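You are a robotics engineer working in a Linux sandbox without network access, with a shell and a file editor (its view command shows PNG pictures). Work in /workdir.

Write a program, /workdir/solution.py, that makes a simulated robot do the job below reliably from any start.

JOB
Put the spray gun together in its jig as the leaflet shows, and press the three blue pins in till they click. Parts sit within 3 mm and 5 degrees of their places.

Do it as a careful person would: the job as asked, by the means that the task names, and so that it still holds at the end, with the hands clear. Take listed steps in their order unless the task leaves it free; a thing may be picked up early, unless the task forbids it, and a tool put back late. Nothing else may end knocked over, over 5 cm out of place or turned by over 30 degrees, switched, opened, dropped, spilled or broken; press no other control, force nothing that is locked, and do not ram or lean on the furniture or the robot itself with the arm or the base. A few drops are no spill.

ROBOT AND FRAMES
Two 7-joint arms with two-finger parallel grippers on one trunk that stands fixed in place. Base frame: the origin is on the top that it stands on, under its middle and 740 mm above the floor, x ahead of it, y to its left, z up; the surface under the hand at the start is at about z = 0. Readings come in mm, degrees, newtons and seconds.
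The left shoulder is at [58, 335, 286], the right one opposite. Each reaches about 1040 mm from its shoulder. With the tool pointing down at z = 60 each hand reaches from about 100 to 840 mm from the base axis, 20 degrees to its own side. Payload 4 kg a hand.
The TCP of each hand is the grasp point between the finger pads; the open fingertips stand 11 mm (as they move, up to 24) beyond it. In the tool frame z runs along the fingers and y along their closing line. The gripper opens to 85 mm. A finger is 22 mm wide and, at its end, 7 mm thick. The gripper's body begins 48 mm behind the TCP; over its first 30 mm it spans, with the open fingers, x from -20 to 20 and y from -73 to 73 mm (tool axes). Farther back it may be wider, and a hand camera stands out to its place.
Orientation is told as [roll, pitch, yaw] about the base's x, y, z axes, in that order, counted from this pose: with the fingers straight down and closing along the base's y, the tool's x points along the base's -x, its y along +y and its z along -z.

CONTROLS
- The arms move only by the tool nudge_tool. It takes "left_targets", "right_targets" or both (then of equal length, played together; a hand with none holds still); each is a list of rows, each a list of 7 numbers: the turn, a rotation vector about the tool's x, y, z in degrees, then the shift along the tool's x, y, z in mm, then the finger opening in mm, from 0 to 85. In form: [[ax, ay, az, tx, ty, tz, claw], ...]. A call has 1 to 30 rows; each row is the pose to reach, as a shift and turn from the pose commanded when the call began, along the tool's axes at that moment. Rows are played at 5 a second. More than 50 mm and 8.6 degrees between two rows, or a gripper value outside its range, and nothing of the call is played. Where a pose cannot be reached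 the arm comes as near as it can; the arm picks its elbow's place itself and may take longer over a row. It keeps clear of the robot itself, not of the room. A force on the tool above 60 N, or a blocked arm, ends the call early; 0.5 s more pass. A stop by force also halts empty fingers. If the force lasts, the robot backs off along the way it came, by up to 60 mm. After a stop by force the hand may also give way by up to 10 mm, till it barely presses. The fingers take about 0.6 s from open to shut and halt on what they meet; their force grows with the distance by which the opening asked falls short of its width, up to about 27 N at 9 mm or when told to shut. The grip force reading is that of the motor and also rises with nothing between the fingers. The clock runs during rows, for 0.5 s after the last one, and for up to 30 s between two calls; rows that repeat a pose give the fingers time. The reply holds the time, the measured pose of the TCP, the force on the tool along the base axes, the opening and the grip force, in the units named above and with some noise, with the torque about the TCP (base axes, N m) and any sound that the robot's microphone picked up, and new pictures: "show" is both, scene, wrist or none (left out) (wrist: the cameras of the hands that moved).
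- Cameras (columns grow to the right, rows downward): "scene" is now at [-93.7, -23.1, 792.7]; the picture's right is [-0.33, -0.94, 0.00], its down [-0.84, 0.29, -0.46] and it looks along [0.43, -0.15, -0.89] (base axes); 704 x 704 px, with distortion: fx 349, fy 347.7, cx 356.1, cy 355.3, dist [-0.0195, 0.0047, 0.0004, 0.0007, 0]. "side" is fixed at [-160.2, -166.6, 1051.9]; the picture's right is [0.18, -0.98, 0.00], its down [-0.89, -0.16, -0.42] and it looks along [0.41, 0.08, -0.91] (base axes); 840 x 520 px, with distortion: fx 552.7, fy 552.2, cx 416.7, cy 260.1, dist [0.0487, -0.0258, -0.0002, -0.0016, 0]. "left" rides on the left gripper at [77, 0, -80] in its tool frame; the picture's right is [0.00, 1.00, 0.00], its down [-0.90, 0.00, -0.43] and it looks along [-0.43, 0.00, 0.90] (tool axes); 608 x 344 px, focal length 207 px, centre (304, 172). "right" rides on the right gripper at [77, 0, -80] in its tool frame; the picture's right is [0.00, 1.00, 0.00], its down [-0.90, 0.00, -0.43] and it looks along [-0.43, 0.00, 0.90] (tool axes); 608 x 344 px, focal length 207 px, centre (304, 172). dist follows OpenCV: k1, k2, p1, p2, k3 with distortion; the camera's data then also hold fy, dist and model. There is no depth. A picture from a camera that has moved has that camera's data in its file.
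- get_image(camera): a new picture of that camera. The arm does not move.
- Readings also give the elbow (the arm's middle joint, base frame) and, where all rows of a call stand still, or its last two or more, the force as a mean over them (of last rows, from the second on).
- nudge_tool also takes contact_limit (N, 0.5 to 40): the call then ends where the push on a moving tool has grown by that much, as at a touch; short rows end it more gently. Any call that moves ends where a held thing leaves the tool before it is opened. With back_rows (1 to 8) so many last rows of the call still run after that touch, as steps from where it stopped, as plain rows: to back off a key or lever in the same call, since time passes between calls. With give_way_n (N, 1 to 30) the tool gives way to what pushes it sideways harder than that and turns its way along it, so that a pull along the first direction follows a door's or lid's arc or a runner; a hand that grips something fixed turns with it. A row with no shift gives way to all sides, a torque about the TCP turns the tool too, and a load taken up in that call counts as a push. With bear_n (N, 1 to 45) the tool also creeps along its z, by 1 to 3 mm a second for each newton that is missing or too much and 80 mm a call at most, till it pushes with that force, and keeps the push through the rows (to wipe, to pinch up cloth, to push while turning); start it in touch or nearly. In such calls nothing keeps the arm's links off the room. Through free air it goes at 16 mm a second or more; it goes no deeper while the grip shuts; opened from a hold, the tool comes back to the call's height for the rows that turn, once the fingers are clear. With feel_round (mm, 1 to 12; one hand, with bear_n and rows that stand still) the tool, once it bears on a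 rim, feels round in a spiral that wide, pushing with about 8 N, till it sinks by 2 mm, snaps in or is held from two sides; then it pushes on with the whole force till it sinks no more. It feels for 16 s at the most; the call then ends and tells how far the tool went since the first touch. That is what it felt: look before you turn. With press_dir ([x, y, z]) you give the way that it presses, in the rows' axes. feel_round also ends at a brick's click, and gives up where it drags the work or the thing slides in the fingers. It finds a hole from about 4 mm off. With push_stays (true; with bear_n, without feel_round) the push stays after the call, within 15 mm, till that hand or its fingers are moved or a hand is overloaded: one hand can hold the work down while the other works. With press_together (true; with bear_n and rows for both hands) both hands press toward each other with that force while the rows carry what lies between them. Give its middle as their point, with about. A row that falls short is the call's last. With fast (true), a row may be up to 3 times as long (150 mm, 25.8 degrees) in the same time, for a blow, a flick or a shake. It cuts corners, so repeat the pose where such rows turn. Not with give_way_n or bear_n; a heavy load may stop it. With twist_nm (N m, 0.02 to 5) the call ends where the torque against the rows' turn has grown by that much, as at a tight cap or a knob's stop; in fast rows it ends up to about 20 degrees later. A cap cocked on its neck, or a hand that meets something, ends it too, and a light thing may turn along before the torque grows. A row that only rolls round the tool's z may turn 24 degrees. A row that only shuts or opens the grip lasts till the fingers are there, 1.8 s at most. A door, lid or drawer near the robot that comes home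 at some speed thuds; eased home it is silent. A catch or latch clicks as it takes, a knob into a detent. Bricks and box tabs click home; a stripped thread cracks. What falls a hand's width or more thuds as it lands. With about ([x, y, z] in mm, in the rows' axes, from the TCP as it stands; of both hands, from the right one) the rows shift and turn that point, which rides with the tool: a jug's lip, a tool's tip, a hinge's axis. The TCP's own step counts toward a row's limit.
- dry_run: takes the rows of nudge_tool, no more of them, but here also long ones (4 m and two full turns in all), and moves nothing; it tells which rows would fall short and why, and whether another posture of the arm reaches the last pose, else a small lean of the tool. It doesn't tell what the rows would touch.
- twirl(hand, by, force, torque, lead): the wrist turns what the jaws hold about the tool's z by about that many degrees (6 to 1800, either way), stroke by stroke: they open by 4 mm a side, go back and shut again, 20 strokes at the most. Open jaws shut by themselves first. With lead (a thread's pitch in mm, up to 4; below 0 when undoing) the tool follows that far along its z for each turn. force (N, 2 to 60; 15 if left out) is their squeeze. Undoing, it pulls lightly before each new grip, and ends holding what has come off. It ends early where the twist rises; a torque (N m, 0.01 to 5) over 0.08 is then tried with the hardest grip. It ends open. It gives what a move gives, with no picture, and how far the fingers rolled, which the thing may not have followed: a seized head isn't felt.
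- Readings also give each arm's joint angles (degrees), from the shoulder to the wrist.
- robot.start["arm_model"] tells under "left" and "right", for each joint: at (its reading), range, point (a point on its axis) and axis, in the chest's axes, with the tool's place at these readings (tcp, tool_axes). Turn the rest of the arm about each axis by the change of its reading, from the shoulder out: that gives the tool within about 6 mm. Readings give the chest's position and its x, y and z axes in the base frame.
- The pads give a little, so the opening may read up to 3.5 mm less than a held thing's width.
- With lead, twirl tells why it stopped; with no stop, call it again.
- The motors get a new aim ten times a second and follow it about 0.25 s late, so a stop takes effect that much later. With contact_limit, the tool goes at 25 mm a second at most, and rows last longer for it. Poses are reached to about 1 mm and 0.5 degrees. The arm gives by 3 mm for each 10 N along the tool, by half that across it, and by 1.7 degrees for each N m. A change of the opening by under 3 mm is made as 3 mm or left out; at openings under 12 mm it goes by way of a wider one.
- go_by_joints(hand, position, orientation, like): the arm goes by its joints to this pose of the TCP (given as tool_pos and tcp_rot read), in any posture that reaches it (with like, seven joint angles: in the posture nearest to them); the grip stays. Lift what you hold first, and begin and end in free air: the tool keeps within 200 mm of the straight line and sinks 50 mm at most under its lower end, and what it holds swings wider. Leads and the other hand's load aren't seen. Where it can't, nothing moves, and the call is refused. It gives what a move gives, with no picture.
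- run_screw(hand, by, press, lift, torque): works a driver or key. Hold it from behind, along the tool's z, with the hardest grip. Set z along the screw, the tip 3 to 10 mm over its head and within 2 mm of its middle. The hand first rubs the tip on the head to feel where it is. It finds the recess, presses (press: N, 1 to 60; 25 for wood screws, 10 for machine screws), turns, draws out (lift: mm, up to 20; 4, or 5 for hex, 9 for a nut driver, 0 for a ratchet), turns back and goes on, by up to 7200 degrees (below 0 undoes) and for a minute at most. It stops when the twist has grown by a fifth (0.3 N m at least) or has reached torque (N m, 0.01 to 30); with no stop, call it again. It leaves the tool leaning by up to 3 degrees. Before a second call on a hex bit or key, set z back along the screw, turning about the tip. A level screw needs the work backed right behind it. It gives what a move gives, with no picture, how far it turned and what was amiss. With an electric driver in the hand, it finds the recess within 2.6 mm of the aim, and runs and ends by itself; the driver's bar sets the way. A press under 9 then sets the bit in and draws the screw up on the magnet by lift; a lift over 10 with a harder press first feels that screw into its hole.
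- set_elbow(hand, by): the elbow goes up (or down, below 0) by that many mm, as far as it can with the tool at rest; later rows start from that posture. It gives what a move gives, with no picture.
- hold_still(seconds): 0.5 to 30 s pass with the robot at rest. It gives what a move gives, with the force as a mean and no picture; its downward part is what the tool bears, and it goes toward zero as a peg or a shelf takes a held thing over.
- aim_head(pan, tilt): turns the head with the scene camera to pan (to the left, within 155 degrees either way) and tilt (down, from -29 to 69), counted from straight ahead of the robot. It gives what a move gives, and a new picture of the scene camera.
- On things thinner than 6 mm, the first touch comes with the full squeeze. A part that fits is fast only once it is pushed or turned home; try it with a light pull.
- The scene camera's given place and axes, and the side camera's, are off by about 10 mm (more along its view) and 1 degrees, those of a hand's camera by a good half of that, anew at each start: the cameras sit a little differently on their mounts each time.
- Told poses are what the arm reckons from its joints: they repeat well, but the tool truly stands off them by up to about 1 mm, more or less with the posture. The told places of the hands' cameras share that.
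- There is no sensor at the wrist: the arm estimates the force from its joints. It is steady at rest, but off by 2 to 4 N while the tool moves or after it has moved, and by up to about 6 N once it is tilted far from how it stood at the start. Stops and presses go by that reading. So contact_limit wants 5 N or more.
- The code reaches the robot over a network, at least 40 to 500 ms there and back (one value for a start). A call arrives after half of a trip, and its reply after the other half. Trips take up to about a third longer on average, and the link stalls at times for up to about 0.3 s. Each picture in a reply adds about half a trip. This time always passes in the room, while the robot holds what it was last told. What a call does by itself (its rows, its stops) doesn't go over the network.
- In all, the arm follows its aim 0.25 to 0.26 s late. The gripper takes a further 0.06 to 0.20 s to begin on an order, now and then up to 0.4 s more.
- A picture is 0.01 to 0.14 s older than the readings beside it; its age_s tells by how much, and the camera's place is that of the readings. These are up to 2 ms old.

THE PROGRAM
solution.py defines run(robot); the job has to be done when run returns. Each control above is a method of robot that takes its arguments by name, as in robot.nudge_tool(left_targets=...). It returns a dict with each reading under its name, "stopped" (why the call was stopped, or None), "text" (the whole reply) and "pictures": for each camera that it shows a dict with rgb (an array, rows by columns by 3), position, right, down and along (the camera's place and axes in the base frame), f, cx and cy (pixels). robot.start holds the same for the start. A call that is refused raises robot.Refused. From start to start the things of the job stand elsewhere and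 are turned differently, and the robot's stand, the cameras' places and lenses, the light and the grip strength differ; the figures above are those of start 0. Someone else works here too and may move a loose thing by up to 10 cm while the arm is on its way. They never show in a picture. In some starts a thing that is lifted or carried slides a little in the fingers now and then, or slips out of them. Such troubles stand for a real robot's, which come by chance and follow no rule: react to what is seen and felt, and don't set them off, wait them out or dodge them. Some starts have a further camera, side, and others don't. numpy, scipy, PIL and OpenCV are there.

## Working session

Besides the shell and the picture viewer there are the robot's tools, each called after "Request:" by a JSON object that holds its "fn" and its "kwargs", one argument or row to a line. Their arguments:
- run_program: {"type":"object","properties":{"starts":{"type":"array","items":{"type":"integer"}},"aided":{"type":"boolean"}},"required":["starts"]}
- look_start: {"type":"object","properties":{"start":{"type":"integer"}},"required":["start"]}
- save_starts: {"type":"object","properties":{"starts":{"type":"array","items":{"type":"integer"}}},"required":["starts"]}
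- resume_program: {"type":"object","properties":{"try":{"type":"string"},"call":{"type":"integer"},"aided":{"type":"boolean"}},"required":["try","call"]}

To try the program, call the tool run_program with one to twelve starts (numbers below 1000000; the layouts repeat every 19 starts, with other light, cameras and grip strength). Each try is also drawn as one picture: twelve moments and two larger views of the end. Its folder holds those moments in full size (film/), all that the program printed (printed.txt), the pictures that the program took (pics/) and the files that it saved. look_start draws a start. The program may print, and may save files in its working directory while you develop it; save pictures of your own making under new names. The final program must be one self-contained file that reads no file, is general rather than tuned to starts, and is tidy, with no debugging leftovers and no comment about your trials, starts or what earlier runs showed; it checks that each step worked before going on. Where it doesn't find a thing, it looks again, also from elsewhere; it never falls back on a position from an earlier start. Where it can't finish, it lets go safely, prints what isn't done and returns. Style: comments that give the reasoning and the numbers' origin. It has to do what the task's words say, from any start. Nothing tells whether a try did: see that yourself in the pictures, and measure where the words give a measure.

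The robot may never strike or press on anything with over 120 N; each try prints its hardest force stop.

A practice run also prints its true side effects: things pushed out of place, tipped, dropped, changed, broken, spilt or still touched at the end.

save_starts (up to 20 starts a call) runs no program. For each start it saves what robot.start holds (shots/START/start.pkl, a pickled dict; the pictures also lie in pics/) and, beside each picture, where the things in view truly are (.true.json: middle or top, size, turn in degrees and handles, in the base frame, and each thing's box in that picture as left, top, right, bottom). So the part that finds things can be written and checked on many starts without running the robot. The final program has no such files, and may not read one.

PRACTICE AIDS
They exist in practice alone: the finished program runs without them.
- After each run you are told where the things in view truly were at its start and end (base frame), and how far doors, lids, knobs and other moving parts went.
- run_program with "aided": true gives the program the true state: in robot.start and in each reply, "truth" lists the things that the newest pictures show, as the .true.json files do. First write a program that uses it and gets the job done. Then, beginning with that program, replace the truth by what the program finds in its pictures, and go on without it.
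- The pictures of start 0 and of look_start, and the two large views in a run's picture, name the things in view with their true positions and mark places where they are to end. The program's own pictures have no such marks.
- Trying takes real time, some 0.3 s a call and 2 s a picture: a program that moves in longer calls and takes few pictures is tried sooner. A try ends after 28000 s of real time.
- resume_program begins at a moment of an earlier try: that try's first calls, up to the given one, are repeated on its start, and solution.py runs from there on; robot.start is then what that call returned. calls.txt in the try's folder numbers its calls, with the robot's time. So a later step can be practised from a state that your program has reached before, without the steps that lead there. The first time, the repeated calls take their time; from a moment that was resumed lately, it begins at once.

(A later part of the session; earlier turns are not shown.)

```bash
cd /workdir && cat src/h_station.py src/i_find.py
```

```text
# ----------------------------------------------------------------------------
# The workplace: looking, and what is known of it.
# ----------------------------------------------------------------------------

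JIG = Shape([box((-107, 107), (-103, 103), (0, TOP))])
HEAD_AIMS = [(0, 60), (-40, 55), (40, 55), (0, 35)]  # pan, tilt


class Station:
    """The robot, the last reply from it, and what its cameras have shown."""

    def __init__(self, robot):
        self.robot, self.reply = robot, robot.start
        self.gains = {name: colour_gains(robot.start["pictures"][name])
                      for name in ("scene", "left", "right")}
        self.arms = [Arm(self, "right"), Arm(self, "left")]
        self.bench = Bench()
        self.scene_mount = np.eye(4)
        self.plate = None  # the pose of the jig's plate, which is bolted down
        self.jig = None  # that of the gun's frame on it, as the last picture showed it
        self.case = SHELL  # what lies in the jig
        self.fitted = {}  # name: (shape, pose in the jig's frame) of the parts that are in place
        self.slabs = {}  # shape: (pose, height) of the wide low things that are known
        self.overviews = []  # pictures of much of the bench, the newest first
        self.heights = None
        self.parked = set()

    def call(self, control, **arguments):
        try:
            self.reply = {**self.reply, **getattr(self.robot, control)(**arguments)}
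        except self.robot.Refused as why:
            raise Refusal(f"{control} was refused: {why}") from None
        return self.reply

    def room(self, arm=None, floor=0):
        """The obstacles; for an arm that is about to move, with the other arm among them."""
        if self.heights is None:
            slabs = [(shape, *rest) for shape, rest in self.slabs.items()]
            self.heights = self.bench.heights(self.jig, slabs + [(JIG, self.jig, TOP)])
        balls = [STAND + [0, 0, 0, 6]] + [
            other.chain.column if arm in (None, other) else other.chain.body(other.joints)
            for other in self.arms]
        return Room(self.heights, np.vstack(balls), floor)

    def jig_distance(self, spot):
        """How far outside the jig's plate the spot is."""
        return (np.abs(carry(inverse(self.jig), spot)[:2]) - PLATE.corners.max(0)[:2]).max()

    def take_in(self, view, **how):
        self.bench.take_in(view, **how)
        self.heights = None

    def note_slab(self, shape, pose, height):
        self.slabs[shape], self.heights = (pose, height), None

    def view(self, arm=None):
        """A new picture from the arm's camera or else the head's, with the robot masked."""
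        name = arm.side if arm else "scene"
        picture = self.call("get_image", camera=name)["pictures"][name]
        # A hand camera's place is reckoned from the tool's, since it is the tool that is aimed.
        pose = (told_pose(picture) @ self.scene_mount if not arm
                else arm.pose @ LENS @ (np.eye(4) if arm.mount is None else arm.mount))
        view = View(picture, pose, self.gains[name])
        balls = np.vstack([STAND] + [other.chain.body(other.joints)[:None if other is not arm else 20]
                                     for other in self.arms])
        view.hidden = view.mask(balls_shape(balls + [0, 0, 0, 5]), np.eye(4))
        if arm:
            view.hidden |= view.mask(fingers(arm.gap), arm.pose, 2)
        return view

    def overview(self, pan, tilt):
        self.call("aim_head", pan=pan, tilt=tilt)
        view = self.view()
        self.take_in(view)
        self.overviews.insert(0, view)
        return view

    def survey(self):
        """Find the jig with the head's camera, and map the bench."""
        for least, (pan, tilt) in itertools.product((0.48, 0.41), HEAD_AIMS):
            if self.search_jig(self.overview(pan, tilt), least):
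                return
        raise Mishap("the jig isn't to be seen")

    def search_jig(self, view, least, wanted=lambda spot: True):
        """Look for the dark shell on its white plate; tells whether it scored well enough."""
        for score, pose in search(view, SHELL, np.eye(4), "white", wanted)[:1]:
            if score > least:
                x, _, _ = fit([(view, SHELL, lambda x: pose @ flat(*x), view.hidden)],
                              (8, 8, 4), (14, 10, 7, 4, 2.5, 2))
                self.jig = pose @ flat(*x)
                return True
        return False

    def see_jig(self, view, hidden=0):
        """Correct the jig's pose by a close picture, so that the arm's own error drops out.

        That error, up to 1 mm, shifts the plate and the shell alike; the shell has another
        1 mm of play.  The search for edges is short, for a shadow's edge may lie close by.
        """
        hidden = view.hidden | hidden
        for shape, pose in self.fitted.values():
            hidden |= view.mask(shape, self.jig @ pose, 4)
        x, counts, shares = fit(
            [(view, PLATE, lambda x: self.plate @ flat(*x[:4]), hidden | view.mask(self.case, self.plate, 2)),
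             (view, self.case, lambda x: self.plate @ flat(*x[:4]) @ flat(*x[4:]), hidden)],
            (1.5, 1.5, 0.7, 0.7, 0.5, 0.5, 0.3, 0.5), (4, 2.5, 2, 1.5))
        if np.dot(counts, shares) > max(60, sum(counts) / 2):
            self.jig = self.plate @ flat(*x[:4]) @ flat(*x[4:7])

    def park(self, arm):
        """Put the hand high up on its own side, as far out as the room allows."""
        room, outward = self.room(arm), np.sign(arm.chain.shoulder[1])
        options = []
        for bearing, turn in itertools.product(range(-20, 80, 10), (180, 90, -90)):
            spot = carry(flat(*arm.chain.shoulder[:2], outward * bearing), (330, 0, 340))
            pose = tool_pose(spot, outward * bearing + turn)
            options.append((arm.cost(pose, room, arm.skin()) - bearing / 25
                            + apart(pose, arm.pose)[1] / 200, pose))
        arm.travel(min(options, key=lambda option: option[0])[1])
        self.parked.add(arm)

    def use(self, arm):
        """Clear the other arm away, and see that this one's camera is measured."""
        for other in self.arms:
            if other is not arm and other not in self.parked:
                self.park(other)
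        self.parked.discard(arm)
        if arm.mount is None:
            self.calibrate(arm)

    def lookout(self, arm, spot, distance, room, unlike=(), aside=0):
        """The (cost, pose) from which the arm best looks at the spot, unlike some earlier poses.

        The spot is to show aside mm to the right of the picture's middle.
        """
        options = []
        for yaw, lean, far in itertools.product(range(0, 360, 30), range(-20, 60, 15), (1, 1.35)):
            pose = tool_pose((0, 0, 0), yaw, lean)
            lens = pose @ LENS
            sight = spot - np.outer(np.linspace(70 / distance, far, 12),
                                    lens[:3, :3] @ (aside, 0, distance))
            pose = shifted(pose, sight[-1] - lens[:3, 3])
            alike = sum(max(100 - apart(pose, other)[1], 0) / 12 for other in unlike)
            cost = (abs(lean - 25) / 12 + 5 * (far - 1) + apart(pose, arm.pose)[1] / 120 + alike
                    + 2 * room.rub(sight))
            options.append((cost, pose))
        best = (np.inf, None)
        for cost, pose in sorted(options, key=lambda option: option[0]):
            if cost > best[0]:
                break
            cost += arm.cost(pose, room, hand_points(85))
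            if cost < best[0]:
                best = (cost, pose)
        return best

    def look(self, arm, spot, distance, **how):
        """A picture of the spot from about this distance, with the fingers out of the way."""
        _, pose = self.lookout(arm, spot, distance, self.room(arm, LOOSE), **how)
        if pose is None:
            raise Mishap("the hand can't get to look there")
        arm.travel(pose)
        if arm.opening < 85:
            arm.set_fingers(85)
        return self.view(arm)

    def calibrate(self, arm):
        """Measure how the hand's camera sits on its mount, from four looks at the jig.

        Only one mount makes the jig stand still while the hand turns, tilts and shifts over it.
        """
        told, poses, views = self.jig, [], []
        first = self.plate is None
        for distance, aside in ((260, 0), (200, 90), (190, -90), (200, 0)):
            views.append(self.look(arm, self.jig[:3, 3], distance, unlike=poses, aside=aside))
            poses.append(arm.pose)
            if first and len(views) == 1:
                self.search_jig(views[0], 0.4, lambda spot: self.jig_distance(spot) < 0)
        jig = shifted(self.jig, -self.jig[2, 3] * UP)

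        def place(k, shape):
            # The unknowns: the mount, the plate, the shell's play on the plate, and the
            # arm's own error in each posture.
            def moved(x):
                error = x[12 + 6 * k:18 + 6 * k]
                true = views[k].pose @ frame(x[:3], x[3:6]) @ frame(error[:3], error[3:])
                return (views[k].pose @ inverse(true) @ jig @ flat(*x[6:9])
                        @ flat(*(shape is not PLATE) * x[9:12]))
            return moved

        x, counts, shares = fit([(view, shape, place(k, shape), view.hidden)
                                 for k, view in enumerate(views) for shape in (self.case, PLATE)],
                                [6] * 3 + [0.7] * 3 + [8, 8, 1.5] + [1, 1, 0.5]
                                + ([0.4] * 3 + [0.08] * 3) * 4, (16, 12, 9, 6, 4, 2.5, 2, 2))
        if np.average(shares, weights=counts) < 0.5:
            raise Mishap("the camera can't be measured against the jig")
        arm.mount, self.plate = frame(x[:3], x[3:6]), jig @ flat(*x[6:9])
        self.jig = self.plate @ flat(*x[9:12])
        if first:
            # The head's camera is off by as much as it misplaced the jig.
            seen_from = self.overviews[0].pose
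            self.scene_mount = inverse(seen_from) @ shifted(seen_from, (self.jig - told)[:3, 3])
            self.bench = Bench()
            for view in self.overviews:
                view.pose = view.pose @ self.scene_mount
                self.take_in(view)
        for view in views:
            view.pose = view.pose @ arm.mount
            self.take_in(view, radius=1.3 * view.eye[2])
        self.overviews += views


# ----------------------------------------------------------------------------
# Finding a part.
# ----------------------------------------------------------------------------


SURE = 0.45  # a true fit has over half of its outline on edges, a false one under a quarter


def about(point, shift, turn):
    """The motion that turns about the point and then shifts."""
    return frame(np.add(point, shift), turn) @ frame(np.negative(point))


def fit_part(part, view, place, sigma, hidden):
    """The part's fitted pose, and the share of its outline that lies on edges."""
    if part is VALVE_PART:  # its pipes mirror the bench, so that only the brass has clean edges
        hidden = hidden | view.mask(PIPES, place(np.zeros(len(sigma))), 1)
    x, counts, shares = fit([(view, shape, place, hidden) for shape in part.edges], sigma,
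                            (10,) * (part is VALVE_PART) + (7, 5, 3, 2, 2))
    return place(x), np.dot(counts, shares) / max(sum(counts), 20)


def fit_coil(view, pose):
    """A spring has no clean edge: match the middle and the long axis of its blob instead."""
    def moments(mask):
        points = view.on_plane(np.argwhere(mask)[:, ::-1], pose[2, 3])
        (xx, xy), (_, yy) = np.cov(points[:, :2].T)
        return points.mean(0), np.degrees(np.arctan2(2 * xy, xx - yy)) / 2

    for _ in range(3):
        own = view.mask(SPRING, pose)
        blob = view.colours["coil"] * cv2.dilate(own, np.ones((11, 11)))
        if min(own.sum(), blob.sum()) < 20:
            return pose, 0.0
        (middle, heading), (true_middle, true_heading) = moments(own), moments(blob)
        pose = about(middle, true_middle - middle, ((true_heading - heading + 90) % 180 - 90) * UP) @ pose
    own = view.mask(SPRING, pose)
    return pose, (own * blob).sum() / np.maximum(own, blob).sum()


def fit_lying(part, view, pose, hidden=0):
    """The same for a part that lies level at about this pose."""
    if part.shape is SPRING:
        return fit_coil(view, pose)
    middle = carry(pose, part.shape.middle)
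    return fit_part(part, view, lambda x: about(middle, x[:3], x[3] * UP) @ pose,
                    (4, 4, 0.2, 6), view.hidden | hidden)


class Finder:
    """Searches the pictures for parts, and takes more pictures where it has to."""

    def __init__(self, station):
        self.station = station

    def ground(self, spot):
        """The height of what a thing at this spot would lie on."""
        def within(corners, pose):
            local = carry(inverse(pose), spot)[:2]
            return cv2.pointPolygonTest(np.float32(corners[:, :2]), local.tolist(), False) >= 0

        station = self.station
        if within(OUTLINE, station.jig) and not within(WINDOW, station.jig):
            return TOP if station.case is GUN else 14.5 if within(POCKET, station.jig) else FLOOR
        for shape, (pose, height) in [(PLATE, (station.jig, 6)), *station.slabs.items()]:
            if within(cv2.convexHull(np.float32(shape.corners[:, :2]))[:, 0], pose):
                return height
        return 0

    def sightings(self, part, views):
        """Rough poses of the part on the bench, the likeliest first."""
        shape = BLOCK if part is SPRING_PART else part.shape
        finds = [find for view in views for find in
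                 search(view, shape, flat(0, 0, 0, part.lying * (shape is not BLOCK)))]
        for score, pose in sorted(finds, key=lambda find: -find[0])[:4]:
            if score > 0.33 and self.station.jig_distance(carry(pose, shape.middle)) > 0:
                if shape is BLOCK:
                    self.station.note_slab(BLOCK, pose, 20)
                    pose = pose @ flat(0, 0, 0, 25.5)
                yield pose

    def forget(self, part, pose):
        """The part has been taken from this pose, so the old pictures no longer count there."""
        for view in self.station.overviews:
            margin = 2 + int(12 * view.f[0] / np.linalg.norm(view.eye - pose[:3, 3]))  # 12 mm
            view.hidden |= view.mask(part.shape, pose, margin)

    def spot(self, part, view, near, radius):
        """The part's pose in a close picture, or None if it isn't within radius of near."""
        station, size = self.station, np.ptp(part.shape.corners, axis=0).max()

        def close(spot):
            return np.linalg.norm((spot - near)[:2]) < radius + size / 2

        if part is SPRING_PART:
            for score, pose in search(view, BLOCK, np.eye(4), None, close)[:1]:
                if score > 0.5:
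                    station.note_slab(BLOCK, pose, 20)
        finds = []
        # A long part can only lie flat on the bench.
        for level in (0, 6, FLOOR, 14.5, 20, TOP) if size < 100 else (0,):
            def wanted(spot):
                return close(spot) and (size > 100 or self.ground(spot) == level) and not any(
                    shape is PIN and np.linalg.norm((spot - (station.jig @ place)[:3, 3])[:2]) < 14
                    for shape, place in station.fitted.values())

            rest = flat(0, 0, 0, level + part.lying)
            for score, pose in search(view, part.shape, rest, None, wanted)[:3]:
                middle = carry(pose, part.shape.middle)
                if score > 0.3 and wanted(middle):
                    pose, share = fit_lying(part, view, pose)
                    if share > SURE:
                        finds.append((score + share - np.linalg.norm(middle - near) / 200, pose))
        if not finds:
            return None
        pose = max(finds, key=lambda find: find[0])[1]
        station.take_in(view, radius=1.2 * view.eye[2], without=view.mask(part.shape, pose, 3))
        return pose

    def guesses(self, part, last):
        """Poses near which the part may be, in the order in which they are worth a look."""
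        station = self.station
        if last is not None:
            yield last
        yield from self.sightings(part, station.overviews)
        for arm in station.arms:
            if arm not in station.parked:
                station.park(arm)
        for pan, tilt in HEAD_AIMS[:3]:
            yield from self.sightings(part, [station.overview(pan, tilt)])
        yield station.jig @ frame(-part.shape.middle)
        # At last the hands look over all of the bench, from the jig outward.
        spots = box(np.arange(50, 900, 190), np.arange(-700, 701, 200), (0,))
        for spot in sorted(spots, key=station.jig_distance):
            if distance_to(station.bench.bare)[cells(spot)] < 120:
                yield frame(spot - part.shape.middle)
```

```bash
cd /workdir && cat src/j_job.py dev/hooks.py dev/x3.py dev/env.py dev/show.py dev/build.py
```

```text
# ----------------------------------------------------------------------------
# The job.
# ----------------------------------------------------------------------------

TOUCH = 8  # N; the force reading itself strays by up to 4 N on the move
CARRY = TOP + 14  # the height of a load's underside on its way
TRIES = 7  # for each step


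def hover(tool):
    """The pose from which the hand looks before it grips: 45 mm up, and back if it leans."""
    return shifted(tool, 27 * UP - 18 * tool[:3, 2])


class Job:
    def __init__(self, station):
        self.station, self.finder = station, Finder(station)
        self.arm = station.arms[0]
        self.grip = None  # the one in use
        self.last = None  # where the part of this step was last known to be
        self.setbacks = collections.Counter()  # (arm, id of a grip): how often it has failed

    # Choosing.

    def take_over(self, arm):
        self.arm = arm
        self.station.use(arm)

    def change_cost(self, arm):
        return 0 if arm is self.arm else 3 + 2 * (arm.mount is None)

    def grip_cost(self, arm, pose, grip, room, above=0):
        """How bad it is to grip, or to let go of, a part at this pose."""
        tool = pose @ grip.pose
        cost = arm.cost(tool, room, hand_points(round(grip.opening)), above)
        if cost < np.inf:
            cost += arm.cost(hover(tool), room, hand_points(85), above) / 2
        return cost + 2 * self.setbacks[arm, id(grip)]

    def ways_in(self, part):
        """(cost, arm, grip, place) for each arm and grip with which the part can be put in."""
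        room, jig, ways = self.station.room(), self.station.jig, []
        for arm, grip in itertools.product(self.station.arms, part.grips):
            costs = [self.grip_cost(arm, jig @ place, grip, room, TOP + 9) for place in part.places]
            if min(costs) < np.inf:
                ways.append((min(costs) + grip.cost, arm, grip, part.places[np.argmin(costs)]))
        if not ways:
            raise Mishap(f"no arm reaches the place of the {part.name}")
        return ways

    def options(self, part, pose, above):
        """(cost, arm, grip, place) of each way to pick the part up, the best first.

        A way with no place only moves the part to where it is easier to take.
        """
        room = self.station.room()
        if self.station.jig_distance(carry(pose, part.shape.middle)) < 10:
            above = max(above, TOP + 9)  # the map knows the jig only as a block
        ways = self.ways_in(part) + [(14 + grip.cost, arm, grip, None) for arm in self.station.arms
                                     for grip in part.ferry]
        return sorted(((cost + self.change_cost(arm) + self.grip_cost(arm, pose, grip, room, above),
                        arm, grip, place) for cost, arm, grip, place in ways), key=lambda way: way[0])

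    def stage(self, part, pose, carrier, grip):
        """A free place on the bench where the carrier can put the part for an easy pick."""
        station, room, ways = self.station, self.station.room(), self.ways_in(part)
        free = distance_to(~station.bench.bare | (room.close > 0))
        spots = GRID[::20, ::20][free[::20, ::20] > 25]
        goal = (carry(pose, part.shape.middle) + station.jig[:3, 3]) / 2
        appeal = np.minimum(free[cells(spots)], 90) / 8 - np.linalg.norm(spots - goal, axis=1) / 40
        best, count = (np.inf, None), 0
        for spot, yaw in itertools.product(spots[np.argsort(-appeal)], range(0, 360, 30)):
            target = flat(*spot[:2], yaw, part.lying) @ frame(-part.shape.middle * [1, 1, 0])
            if free[cells(carry(target, part.shape.corners))].min() < 20:
                continue
            count += 1
            if count > 500 or (count > 100 and best[0] < 6):
                break
            cost = self.grip_cost(carrier, target, grip, room) + apart(pose, target)[1] / 200
            if cost < best[0]:
                cost += min(way + 3 * (arm is not carrier) + self.grip_cost(arm, target, other, room)
                            for way, arm, other, _ in ways)
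                if cost < best[0]:
                    best = cost, target
        if best[1] is None:
            raise Mishap(f"there is no free place for the {part.name}")
        return best[1]

    # Looking and taking.

    def find(self, part):
        """The part's pose, from a close look."""
        station, tried = self.station, []
        for guess in self.finder.guesses(part, self.last):
            spot = carry(guess, part.shape.middle)
            if any(np.linalg.norm((spot - other)[:2]) < 50 for other in tried):
                continue
            tried.append(spot)
            cost, arm, _, _ = self.options(part, guess, 120)[0]
            distance = 150 + np.ptp(part.shape.corners, axis=0).max() / 2
            if cost == np.inf:
                cost, arm = min(((station.lookout(arm, spot, distance, station.room())[0]
                                  + self.change_cost(arm), arm) for arm in station.arms),
                                key=lambda option: option[0])
            if cost < np.inf:
                self.take_over(arm)
                view = station.look(arm, spot, distance)
                self.last = self.finder.spot(part, view, spot, 140)
                if self.last is not None:
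                    return self.last
                station.take_in(view, radius=1.2 * view.eye[2])
        raise Mishap(f"the {part.name} isn't to be seen")

    def pick(self, part, pose):
        """Look again from just above, grip the part and lift it."""
        arm, grip, station = self.arm, self.grip, self.station
        arm.travel(hover(pose @ grip.pose))
        if arm.opening < 85:
            arm.set_fingers(85)
        view = station.view(arm)
        middle = carry(pose, part.shape.middle)
        seen, share = fit_lying(part, view, pose)
        if share < SURE or apart(seen, pose)[0] > 4:
            self.last = self.finder.spot(part, view, middle, 140)
            if self.last is None:
                self.last = pose
            raise Mishap(f"the {part.name} has been moved")
        self.last, tool = seen, seen @ grip.pose
        stopped = arm.nudge((hover(tool), 85, 10), (hover(tool), grip.opening, 1),
                            (shifted(tool, 22 * UP), grip.opening, 5), (tool, grip.opening, 3),
                            contact_limit=TOUCH)
        if stopped and apart(arm.pose, tool)[0] > 2:
            raise Mishap(f"the fingers met something on their way to the {part.name}")
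        arm.set_fingers(0)
        if not -4 < arm.gap - grip.width < 2:
            raise Mishap(f"the fingers didn't close on the {part.name}")
        # The closing fingers centre the part, and turn it till it lies along the pads.
        miss = inverse(arm.pose) @ tool
        arm.load = part.shape, frame(miss[:3, 3] * [1, 0, 1], turn_of(miss) * [0, 1, 0]) @ inverse(grip.pose)
        self.finder.forget(part, seen)
        self.lift(part)

    def lift(self, part):
        arm = self.arm
        rise = CARRY - carry(arm.pose, arm.skin())[:, 2].min()
        arm.nudge((shifted(arm.aim, 6 * UP), 0, 3), (shifted(arm.aim, max(rise, 7) * UP), 0, 12))
        self.check_hold(part)

    def check_hold(self, part):
        if self.arm.gap < 3:
            raise Mishap(f"the {part.name} slipped out of the fingers")

    def see_load(self, part, view):
        """Measure how the part sits in the fingers; tells whether that worked.

        It can slide and turn only along the pads, and the valve can roll on its pipe.
        """
        arm = self.arm
        tool, held, pinch = arm.pose, arm.load[1], (tip_beyond(arm.gap) - 4) * UP
        pose, share = fit_part(part, view, lambda x: tool @ about(pinch, x[:3], x[3:]) @ held,
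                               (1.0, 0.1, 0.5, 2 if part is VALVE_PART else 0.3, 3, 0.5), view.hidden)
        if share > SURE:
            arm.load = part.shape, inverse(tool) @ pose
        return share > SURE

    # Putting.

    def put(self, part, goal, engage, drop):
        """Carry the load to the pose that goal() gives, and let it go there."""
        arm, station = self.arm, self.station

        def tool(rise):
            return shifted(goal() @ inverse(arm.load[1]), rise * UP)

        arm.travel(tool(max(CARRY - carry(tool(0), arm.skin())[:, 2].min(), engage + 8)))
        for _ in range(3):
            self.check_hold(part)
            view = station.view(arm)
            if part is not SPRING_PART:
                self.see_load(part, view)
            if station.jig_distance(arm.pose[:3, 3]) < 10:
                station.see_jig(view, view.mask(part.shape, arm.pose @ arm.load[1], 5))
            end = tool(drop - 0.3)
            stopped = arm.nudge((tool(engage + 3), 0, 5), (tool(max(engage - 6, drop + 2)), 0, 1.5),
                                (tool(drop + 1.5), 0, 3), (end, 0, 1), contact_limit=TOUCH)
            self.check_hold(part)
            if not stopped or arm.pose[2, 3] - end[2, 3] < 3:
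                self.last = goal()
                return self.let_go()
            self.lift(part)
        raise Mishap(f"the {part.name} doesn't go down to its place")

    def let_go(self):
        """Open the fingers a little, leave upward and open them fully; gives the picture from there."""
        arm = self.arm
        arm.set_fingers(arm.gap + 6)
        arm.load = None
        arm.nudge((shifted(arm.aim, 26 * UP), arm.opening, 8), (hover(arm.aim), arm.opening, 12),
                  (hover(arm.aim), 85, 1))
        return self.station.view(arm)

    def set_down(self, part, target):
        """Put the load on the bench; gives its pose there."""
        view = self.put(part, lambda: target, 3, 0.5)
        pose = self.finder.spot(part, view, carry(target, part.shape.middle), 60)
        if pose is None:
            raise Mishap(f"the {part.name} isn't where it was put down")
        self.last = pose
        return pose

    def fit_in(self, part):
        """One try at taking the part and putting it into its place."""
        station = self.station
        pose = self.find(part)
        for _ in range(3):
            cost, arm, self.grip, place = self.options(part, pose, 0)[0]
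            if cost == np.inf:
                raise Mishap(f"no hand can take the {part.name} as it lies")
            target = None if place is not None else self.stage(part, pose, arm, self.grip)
            self.take_over(arm)
            self.pick(part, pose)
            if place is not None:
                view = self.put(part, lambda: station.jig @ place, part.engage, part.drop)
                return self.press(part, place) if part.shape is PIN else self.judge(part, place, view)
            pose = self.set_down(part, target)
        raise Mishap(f"the {part.name} can't be brought into a good grip")

    def judge(self, part, place, view):
        """Check in the picture that the part sits well inside the 3 mm and 5 degrees allowed."""
        station = self.station
        station.fitted.pop(part.name, None)
        station.see_jig(view, view.mask(part.shape, station.jig @ place, 4))
        seen, share = fit_lying(part, view, station.jig @ place)
        miss = inverse(station.jig @ place) @ seen
        shift = np.linalg.norm(carry(miss, [(0, 0, 0), part.shape.middle]) - [(0, 0, 0), part.shape.middle], axis=1).max()
        if share < SURE or shift > 2.4 or abs(yaw_of(miss)) > 4:
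            self.last = seen
            raise Mishap(f"the {part.name} doesn't sit right")
        if part is COVER_PART:
            station.case = GUN
        else:
            station.fitted[part.name] = part.shape, place

    def press(self, part, place):
        """Push a pin that stands in its hole home with the shut fingertips."""
        arm, station = self.arm, self.station
        head = (station.jig @ place)[:3, 3]
        room = station.room(arm)
        above = min((tool_pose(head + (tip_beyond(0) + 6) * UP, yaw) for yaw in range(0, 360, 20)),
                    key=lambda pose: arm.cost(pose, room, hand_points(0)) + apart(pose, arm.pose)[1] / 100)
        arm.travel(shifted(above, 20 * UP))
        station.view(arm)
        arm.glide(above, 0)
        for limit in (8, 20, 35):
            arm.nudge((shifted(above, -31 * UP), 0, 1.5), contact_limit=limit)
            print(station.reply["text"][:300])
        arm.nudge((shifted(above, 15 * UP), 0, 8), (shifted(above, 15 * UP), 85, 1))
        station.view(arm)
        station.fitted[part.name] = PIN, shifted(place, -10 * UP)

    # Going on after a mishap.

    def recover(self, part):
        """Bring the hand into free air, empty, and note where the part may be."""
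        arm = self.arm
        self.setbacks[arm, id(self.grip)] += 1
        self.grip, grip = None, self.grip
        if arm.load and arm.gap >= 3:
            self.set_down(part, self.stage(part, arm.pose @ arm.load[1], arm, grip))
            return
        if arm.load:  # a move ends where its load falls, so that lies about under the hand
            under = carry(arm.pose @ arm.load[1], part.shape.middle) * [1, 1, 0]
            self.last = frame(under - part.shape.middle * [1, 1, 0])
        if arm.load or arm.opening < 85:
            self.let_go()

    def persist(self, step, part):
        """Try the step till it works."""
        for _ in range(TRIES):
            try:
                return step()
            except Mishap as why:
                print(f"Trying again: {why}.")
                trouble = why
            try:
                self.recover(part)
            except Mishap as why:
                print(f"Also {why}.")
        raise trouble

    def begin(self):
        station = self.station
        station.survey()
        self.take_over(min(station.arms, key=lambda arm: np.linalg.norm(
            arm.chain.shoulder - station.jig[:3, 3])))

    def step(self, part):
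        self.persist(lambda: self.fit_in(part), part)
        self.last = None


# ---- development hooks ----
import pickle, time as _time, gzip as _gz, os as _os
np.set_printoptions(suppress=True, linewidth=220, precision=2)
_N = [0]; _S = []; _TRUE = {}
def P(pose): return f"({pose[0,3]:.1f},{pose[1,3]:.1f},{pose[2,3]:.1f}|{heading_and_lean(pose)[0]:.0f},{heading_and_lean(pose)[1][0]:.0f},{heading_and_lean(pose)[1][1]:.0f})"
def PP(pose): return f"({pose[0,3]:.1f},{pose[1,3]:.1f},{pose[2,3]:.1f}|{turn_of(pose).round(1)})"
def _name(x): return next((k for k, v in globals().items() if v is x), '?')
def _truth(r):
    seen = {}
    for t in r.get('truth') or []:
        seen.setdefault(t['name'], []).append((*t['centre'], t['yaw'], t.get('tilt', 0)))
    for name, now in seen.items():
        old = _TRUE.setdefault(name, list(now))
        many = name not in ('safety catch', 'trigger', 'trigger spring', 'gun valve', 'gun cover', 'gun shell', 'leaflet', 'parts block', 'pump manifold')
        for t in now:
            if not any(np.abs(np.subtract(t, o)).max() < 1.5 for o in old):
                if not many or name == 'push pin': print('      TRUTH', name, [int(a) for a in t])
                if many: old.append(t)
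                else: old[:] = [t]
_call = Station.call
def _logged(self, control, **a):
    if not _S: _S.append(self); _truth(self.reply)
    try: r = _call(self, control, **a)
    except Mishap as e: print('   REFUSED', control, np.round(a.get('position', 0)), np.round(a.get('like', 0)), e); raise
    _N[0] += 1
    side = a.get('hand') or next((k[:-8] for k in a if k.endswith('_targets')), None)
    if side:
        arm = next(x for x in self.arms if x.side == side)
        extra = f" q{arm.joints.round().astype(int).tolist()}".replace(', ', ',') if 'like' in a else f" gap {arm.gap:.1f} F{arm.reading('force').round(0).astype(int).tolist()}"
        snd = [f'{k}={v}' for k, v in r.items() if ('sound' in k or 'heard' in k) and v] + [l for l in r['text'].split('\n') if 'sound' in l.lower() or 'heard' in l.lower() or 'click' in l.lower()]
        print(f"  #{_N[0]} {r['time_s']:.0f}s {side[0]} {control[:2]} {P(arm.pose)}{extra}", (r['stopped'] or '')[:110], *snd)
    _truth(r)
    return r
Station.call = _logged
_view = Station.view
def _viewed(self, arm=None):
    v = _view(self, arm); v.number = _N[0]
    name = arm.side if arm else 'scene'
    pickle.dump(dict(picture=self.reply['pictures'][name], pose=v.pose, gains=self.gains[name], hidden=v.hidden, tool=arm.pose if arm else None, gap=arm.gap if arm else None, load=arm.load[1] if arm and arm.load else None, jig=self.jig, plate=self.plate, mount=arm.mount if arm else None, truth=self.reply.get('truth')), open(f'v{_N[0]:03d}.pkl', 'wb'))
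    return v
Station.view = _viewed
_fit = fit; _K = [0]
def fit(targets, sigma, *a, **k):
    x, n, s = _fit(targets, sigma, *a, **k)
    names = [_name(t[1]) for t in targets]
    print(f"    fit v{getattr(targets[0][0], 'number', 0)}", '+'.join(names[:2]), x[:12].round(1), *[f'{b:.2f}/{a}' for a, b in zip(n, s)])
    _K[0] += 1
    pickle.dump([(getattr(t[0], 'number', 0), nm, t[2](x)) for t, nm in zip(targets, names)], open(f'f{_K[0]:03d}.pkl', 'wb'))
    return x, n, s
_options = Job.options
def _opts(self, part, pose, above):
    r = _options(self, part, pose, above)
    print('    options', PP(pose), above, *[f"{a.side[0]}{'F' if p is None else 'D'}{[id(x) for x in part.grips + part.ferry].index(id(g))}:{c:.1f}" for c, a, g, p in r[:4]])
    return r
Job.options = _opts
_coil = fit_coil
def fit_coil(view, pose):
    p, s = _coil(view, pose); print(f"    coil v{view.number}", PP(p), round(float(s), 2)); _K[0] += 1
    pickle.dump([(view.number, 'SPRING', p)], open(f'f{_K[0]:03d}.pkl', 'wb'))
    return p, s
_travel = Arm.travel
def _trav(self, goal):
    st = self.station
    pickle.dump(dict(side=self.side, goal=goal, jig=st.jig, reply={k: v for k, v in st.reply.items() if k not in ('pictures', 'text', 'truth')}, heights=np.float16(st.room() and st.heights), load=self.load and self.load[1], shape=self.load and _name(self.load[0])), _gz.open(f't{_N[0]:03d}.pkl.gz', 'wb', 1))
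    return _travel(self, goal)
Arm.travel = _trav

class _Saver(pickle.Pickler):
    def persistent_id(self, x):
        if isinstance(x, (Shape, Part)) or (isinstance(x, type) and globals().get(x.__name__) is x): 
            if any(x is p for p in PARTS): return ('part', [p is x for p in PARTS].index(True))
            if _name(x) != '?': return ('name', _name(x))
        if _S and x is _S[0].robot: return ('robot', 0)
class _Loader(pickle.Unpickler):
    def persistent_load(self, k): return PARTS[k[1]] if k[0] == 'part' else globals()[k[1]] if k[0] == 'name' else self.robot
def checkpoint(job, index):
    for v in job.station.overviews: v.__dict__.pop('colours', None)
    with _gz.open(f'ck{index}.pkl.gz', 'wb', 1) as f: _Saver(f).dump((job, _N[0], _K[0]))
    print(f'===== {PARTS[index].name}: checkpoint {index} at call {_N[0]}')
def restore(robot, path):
    L = _Loader(_gz.open(path)); L.robot = robot; job, _N[0], _K[0] = L.load(); _S.append(job.station)
    return job
_step = Job.step
def _stepped(self, part):
    checkpoint(self, [p is part for p in PARTS].index(True)); return _step(self, part)
Job.step = _stepped

def run(robot):
    job = Job(Station(robot)); t = _time.time()
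    job.persist(job.begin, None); print('mount', PP(job.arm.mount), 'jig', PP(job.station.jig))
    try:
        for part in PARTS: job.step(part)
    except Mishap as e: print('GAVE UP', e)
    print('real', round(_time.time() - t))
import sys,glob,json,time; sys.path.insert(0,'dev')
from vw import *
for _f in sorted(glob.glob('src/*.py')): exec(compile(open(_f).read(),_f,'exec'))
np.set_printoptions(suppress=True,linewidth=220,precision=2)
_b=load('tmp/bundle.pkl'); M0=frame(_b['mean'][:3],_b['mean'][3:])
D3='runs/003_start0/';D5='runs/005_start0/'
def draw(view,items,s=4,pad=12,g=.6,whole=False):
    pts=[view.project(carry(p,outline(view,sh,p,1.5)[0])) for sh,p in items]; A=np.vstack(pts)
    if not len(A): return np.zeros((10,10,3),np.uint8)
    lo=np.maximum(A.min(0)-pad,0).astype(int); hi=np.minimum(A.max(0)+pad,view.size).astype(int)
    if whole: lo,hi=np.array([0,0]),view.size
    im=gam(cv2.resize(np.uint8(np.clip(view.rgb[lo[1]:hi[1],lo[0]:hi[0],::-1],0,255)),None,fx=s,fy=s,interpolation=cv2.INTER_CUBIC),g)
    for P,c in zip(pts,[(255,0,255),(0,255,255),(255,255,0),(0,255,0),(0,0,255)]*3):
        for u in (P-lo+.5)*s-.5: cv2.circle(im,(int(round(u[0])),int(round(u[1]))),1 if s>3.5 else 0,c,-1)
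    return im
def true_pose(t):
    n=t['name']; c=t['centre']; P=flat(c[0],c[1],t['yaw'])
    off={'safety catch':(7.4,-12.7,0,0),'trigger':(1.2,52,0,0),'gun valve':(60.4,84.7,0,9.5),'push pin':(-13.4,0,0,6),'trigger spring':(0,0,0,25.5)}.get(n,(0,0,0,0))
    return P@flat(*off)
NAMES={'safety catch':CATCH,'trigger':TRIGGER,'gun valve':VALVE,'push pin':PIN,'gun cover':COVER,'gun shell':SHELL,'parts block':BLOCK}
def getview(run,n):
    d=load(f'{run}/v{n:03d}.pkl'); v=View(d['picture'],d['pose'],d['gains']); v.number=n; v.hidden=d['hidden']; v.d=d; return v
def rundir(k):
    k=str(k).split('_'); return sorted(glob.glob(f'runs/{int(k[0]):03d}_start'+(k[1] if len(k)>1 else '*')))[0]
import gzip,pickle
def gett(run,n): return pickle.load(gzip.open(f'{run}/t{n:03d}.pkl.gz'))
def mapim(h,s=1):
    im=cv2.applyColorMap(np.uint8(np.clip(np.sqrt(np.float32(h)/300)*255,0,255)),cv2.COLORMAP_TURBO); im[h==0]=(40,40,40)
    im=np.ascontiguousarray(im[::-1,::-1])
    for x in range(0,1000,200):
        for y in range(-800,801,200):
            r,c=cells(np.array([x,y,0.])); cv2.drawMarker(im,(int(859-c),int(659-r)),(255,255,255),cv2.MARKER_CROSS,5 if x or y else 15)
    return im[100:620]
# show.py RUN  vN[:scale] ... : pictures with the last fit of each shape drawn in; "c" suffix crops
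exec(open('dev/env.py').read())
run=rundir(sys.argv[1]); fits=[load(f) for f in sorted(glob.glob(run+'/f[0-9]*.pkl'))]; ims=[]
for a in sys.argv[2:]:
    c=a.endswith('c'); a=a.rstrip('c'); n,s=(a.split(':')+['1.5'])[:2]; n=int(n); v=getview(run,n); items={}
    for F in fits:
        for k,name,pose in F:
            if k==n and name in globals() and not(c and name in('SHELL','PLATE')): items[name]=(globals()[name],pose)
    if items: im=draw(v,list(items.values()),float(s),pad=25,whole=not c)
    else: im=gam(cv2.resize(np.uint8(np.clip(v.rgb[...,::-1],0,255)),None,fx=float(s),fy=float(s),interpolation=cv2.INTER_CUBIC),.6)
    if not c:
        cs,_=cv2.findContours(cv2.resize(v.hidden,im.shape[1::-1],interpolation=cv2.INTER_NEAREST),cv2.RETR_LIST,cv2.CHAIN_APPROX_SIMPLE); cv2.drawContours(im,cs,-1,(0,140,255),1)
    if v.d['tool'] is not None: im=np.ascontiguousarray(im[::-1,::-1])
    cv2.putText(im,str(n),(4,16),0,.6,(0,0,255),2); ims.append(im)
mont(ims,max(1,min(len(ims),1900//max(i.shape[1] for i in ims))),'tmp/a.png')
import glob,sys
parts=[open(f).read() for f in sorted(glob.glob('/workdir/src/*.py'))]
parts+=[open(f).read() for f in sys.argv[1:]]
open('/workdir/solution.py','w').write(''.join(parts)); compile(''.join(parts),'solution.py','exec')
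```

View /workdir/start0/pics/000_scene.png

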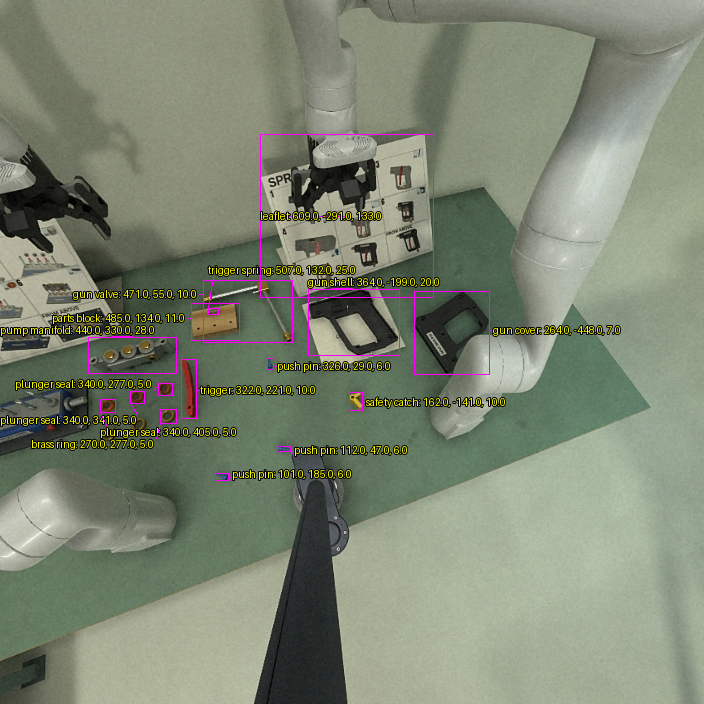

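```bash
cd /workdir && awk '/===== pin 1/{f=1} f' runs/010_start0/printed.txt | grep -v "TRUTH \(leaflet\|plunger\|brass\)" | cut -c1-230 | head -90
```

```text
===== pin 1: checkpoint 5 at call 97
    options (311.3,32.3,5.8|[ 0.  0. -6.]) 120 rD1:6.1 lD1:11.2 rF2:14.4 rF3:14.4
  #98 326s r go (290.4,30.8,64.1|180,0,25) q[62,37,-17,119,65,38,-133] 
    fit v99 PIN [ 0.4 -0.2 -0.   0. ] 0.97/37
    options (311.5,30.5,5.7|[ 0.  0. -3.]) 0 rF2:14.4 rF3:14.4 rF4:16.2 rF9:16.2
  #100 331s r go (316.2,30.5,70.7|177,-0,0) q[33,41,-32,105,31,43,-85] 
    fit v101 PIN [ 0.1  0.2  0.  -0.6] 0.86/36
  #102 336s r nu (316.2,30.2,25.2|176,0,0) gap 25.9 F[1, 1, 1] 
      TRUTH push pin [259, 23, 5, 55, 78]
  #103 337s r nu (316.2,30.2,25.3|176,0,0) gap 0.0 F[1, 1, 1] 
Trying again: the fingers didn't close on the pin 1.
  #104 338s r nu (316.2,30.2,25.2|176,0,0) gap 5.9 F[1, 1, 1] 
  #105 341s r nu (316.2,30.5,70.3|176,-0,0) gap 85.1 F[-2, -3, -1] 
    options (311.6,30.8,5.7|[ 0.   0.  -3.6]) 120 rF3:14.4 rF4:16.2 rF9:16.2 rF2:16.4
  #107 345s r go (290.4,30.2,64.6|180,0,25) q[86,36,17,120,40,22,-110] 
    fit v108 PIN [-0.3  0.3 -0.   1.1] 0.86/37
    options (244.9,21.9,5.7|[0.  0.  4.1]) 0 rF3:14.3 rF4:16.1 rF9:16.1 rF2:16.3
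  #109 349s r go (279.6,27.6,65.8|230,-0,18) q[48,31,-17,128,73,12,-82] 
  #110 358s r go (249.3,22.3,71.0|4,0,-0) q[30,42,-48,113,45,45,80] 
    fit v111 PIN [0.8 0.7 0.  0.1] 0.88/34
  #112 363s r nu (250.0,22.7,25.6|4,0,-0) gap 25.5 F[0, 0, 0] 
  #113 364s r nu (249.9,22.6,25.5|4,0,-0) gap 11.5 F[0, 0, 0] 
  #114 366s r nu (250.1,22.1,73.2|4,0,-0) gap 11.5 F[0, 0, -3] 
      TRUTH push pin [259, 23, 53, 55, 79]
  #115 368s r go (332.7,24.6,73.3|-30,0,-0) q[32,41,-32,104,30,44,71] 
      TRUTH push pin [340, 20, 53, 21, 79]
    fit v116 PIN [ 0.  0.  0.  0. -0. -0.] 0.24/25
  #117 372s r nu (331.6,24.8,25.8|-30,0,-0) gap 11.5 F[0, 0, -1] 
      TRUTH push pin [339, 20, 5, 21, 79]
  #118 373s r nu (331.7,24.8,25.8|-30,0,-0) gap 17.8 F[0, 0, -1] 
      TRUTH push pin [340, 20, 5, 16, 79]
  #119 376s r nu (331.8,25.2,71.0|-30,0,0) gap 85.1 F[-1, -2, -2] 
    fit v120 PIN [-0.   0.1  0.  -0.3] 0.88/34
    options (328.1,27.3,5.8|[  0.    0.  -30.3]) 0 rD0:2.4 rD1:3.8 rF3:14.4 rF4:16.3
  #121 383s r go (321.9,30.4,66.2|265,0,22) q[7,47,-56,123,78,25,-34] 
  #122 388s r go (317.2,33.7,63.7|232,0,33) q[13,58,-67,136,121,58,-112] 
  #123 391s r go (312.5,36.1,62.7|199,0,44) q[51,51,-41,133,109,70,-161] 
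  #124 394s r go (307.9,39.2,59.5|166,-0,54) q[90,53,1,110,66,59,-160] 
  #125 396s r go (305.4,41.2,58.8|149,-0,60) q[96,61,12,93,44,68,-150] 
    fit v126 PIN [-0.7 -0.4 -0.  -0.8] 0.85/34
  #127 400s r nu (318.0,32.1,22.7|149,-0,60) gap 25.5 F[-3, -1, 1] 
  #128 402s r nu (318.0,32.1,22.7|149,-0,60) gap 11.5 F[-3, -1, 1] 
      TRUTH push pin [340, 19, 6, 13, 80]
  #129 404s r nu (317.9,32.5,70.6|149,-0,60) gap 11.5 F[-2, 0, -1] 
      TRUTH push pin [340, 20, 54, 13, 80]
  #130 409s r go (343.1,-8.0,75.3|198,0,35) q[42,39,-34,135,109,49,-151] 
      TRUTH push pin [358, -3, 49, 35, 56]
   REFUSED go_by_joints [ 408. -115.   86.] [ 30.  37. -34. 122.  71.  54.  34.] go_by_joints was refused: it found no way there; nothing moved
   REFUSED go_by_joints [ 400. -102.   84.] [ 19.  42. -47. 113.  61.  62.  32.] go_by_joints was refused: it found no way there; nothing moved
  #131 412s r go (350.6,-21.0,75.5|215,-0,27) q[11,47,-61,134,106,49,-116] 
      TRUTH push pin [360, -14, 47, 48, 48]
  #132 419s r go (383.7,-74.2,81.2|-79,-0,-6) q[4,54,-65,107,58,66,8] 
      TRUTH push pin [385, -80, 51, 110, 15]
  #133 420s r go (392.2,-88.4,82.9|-63,0,-14) q[12,48,-55,107,57,65,23] 
      TRUTH push pin [397, -97, 54, 127, 7]
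  #134 422s r go (399.6,-101.6,84.0|-46,0,-22) q[20,43,-44,112,61,61,32] 
      TRUTH push pin [409, -112, 57, 143, 2]
  #135 423s r go (407.7,-115.1,85.1|-30,0,-30) q[30,38,-32,121,72,53,34] 
      TRUTH push pin [423, -124, 61, 160, 10]
    fit v136 PIN [-0.2 -0.  -0.   0.  -0.6 -0. ] 0.31/29
    fit v136 PLATE+GUN [ 1.4 -0.6  0.2 -0.4 -0.5 -0.1  0.2 -0.4] 0.85/149 0.87/271
  #137 426s r nu (407.2,-116.4,67.7|-30,-0,-30) gap 11.5 F[-2, 1, 3] stopped in row 11 (right hand): the force on the tool changed by as much as was asked; the commanded pose now 
      TRUTH push pin [423, -125, 43, 160, 10]
  #138 428s r nu (407.4,-117.6,85.4|-30,-0,-30) gap 11.5 F[0, 0, -1] 
      TRUTH push pin [423, -126, 61, 160, 10]
    fit v139 PIN [-0.2 -0.  -0.   0.  -0.7 -0. ] 0.34/29
    fit v139 PLATE+GUN [ 1.5 -0.7  0.2 -0.2 -0.4 -0.1  0.2 -0.2] 0.94/149 0.87/272
  #140 431s r nu (407.8,-117.9,68.2|-30,-0,-30) gap 11.5 F[-1, 0, 3] stopped in row 11 (right hand): the force on the tool changed by as much as was asked; the commanded pose now 
      TRUTH push pin [423, -127, 43, 160, 10]
  #141 432s r nu (407.5,-117.9,85.4|-30,0,-30) gap 11.5 F[-1, 1, 0] 
    fit v142 PIN [-0.2 -0.  -0.   0.  -0.7 -0. ] 0.34/29
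    fit v142 PLATE+GUN [ 0.7 -0.5  0.2 -0.3 -0.1 -0.1  0.2 -0.2] 0.98/151 0.86/272
  #143 435s r nu (406.8,-116.3,66.9|-29,-0,-30) gap 11.5 F[-2, 0, -1] stopped in row 11 (right hand): the force on the tool changed by as much as was asked; the commanded pose now 
  #144 437s r nu (406.6,-116.6,85.5|-29,-0,-30) gap 11.5 F[-2, -1, -2] 
Trying again: the pin 1 doesn't go down to its place.
  #145 441s r go (398.9,-88.8,83.0|-34,-0,-17) q[35,34,-18,114,45,41,60] 
      TRUTH push pin [409, -95, 55, 156, 3]
  #146 443s r go (390.7,-60.6,81.3|-38,0,-4) q[29,35,-18,109,24,40,79] 
      TRUTH push pin [395, -64, 51, 152, 16]
  #147 446s r go (375.3,-4.4,76.9|-47,0,21) q[21,41,-16,102,-16,43,112] 
      TRUTH push pin [369, 2, 47, 146, 42]
  #148 449s r go (352.1,79.0,70.5|-60,0,60) q[14,58,-13,103,-65,56,154] 
      TRUTH push pin [339, 101, 53, 165, 81]
    fit v149 PIN [-0.4 -0.  -0.1  0.1 -1.2  0. ] 0.68/28
  #150 453s r nu (351.9,79.5,22.8|-60,-0,61) gap 11.5 F[1, 1, -1] 
      TRUTH push pin [338, 102, 6, 167, 81]
  #151 454s r nu (351.8,79.4,22.7|-60,0,61) gap 17.8 F[1, 2, -1] 
      TRUTH push pin [338, 102, 5, 165, 79]
  #152 457s r nu (359.8,65.3,58.6|-60,0,61) gap 84.7 F[-1, 0, -3] 
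    fit v153 PIN [ 0.1 -0.1 -0.  -1.6] 0.88/33
```

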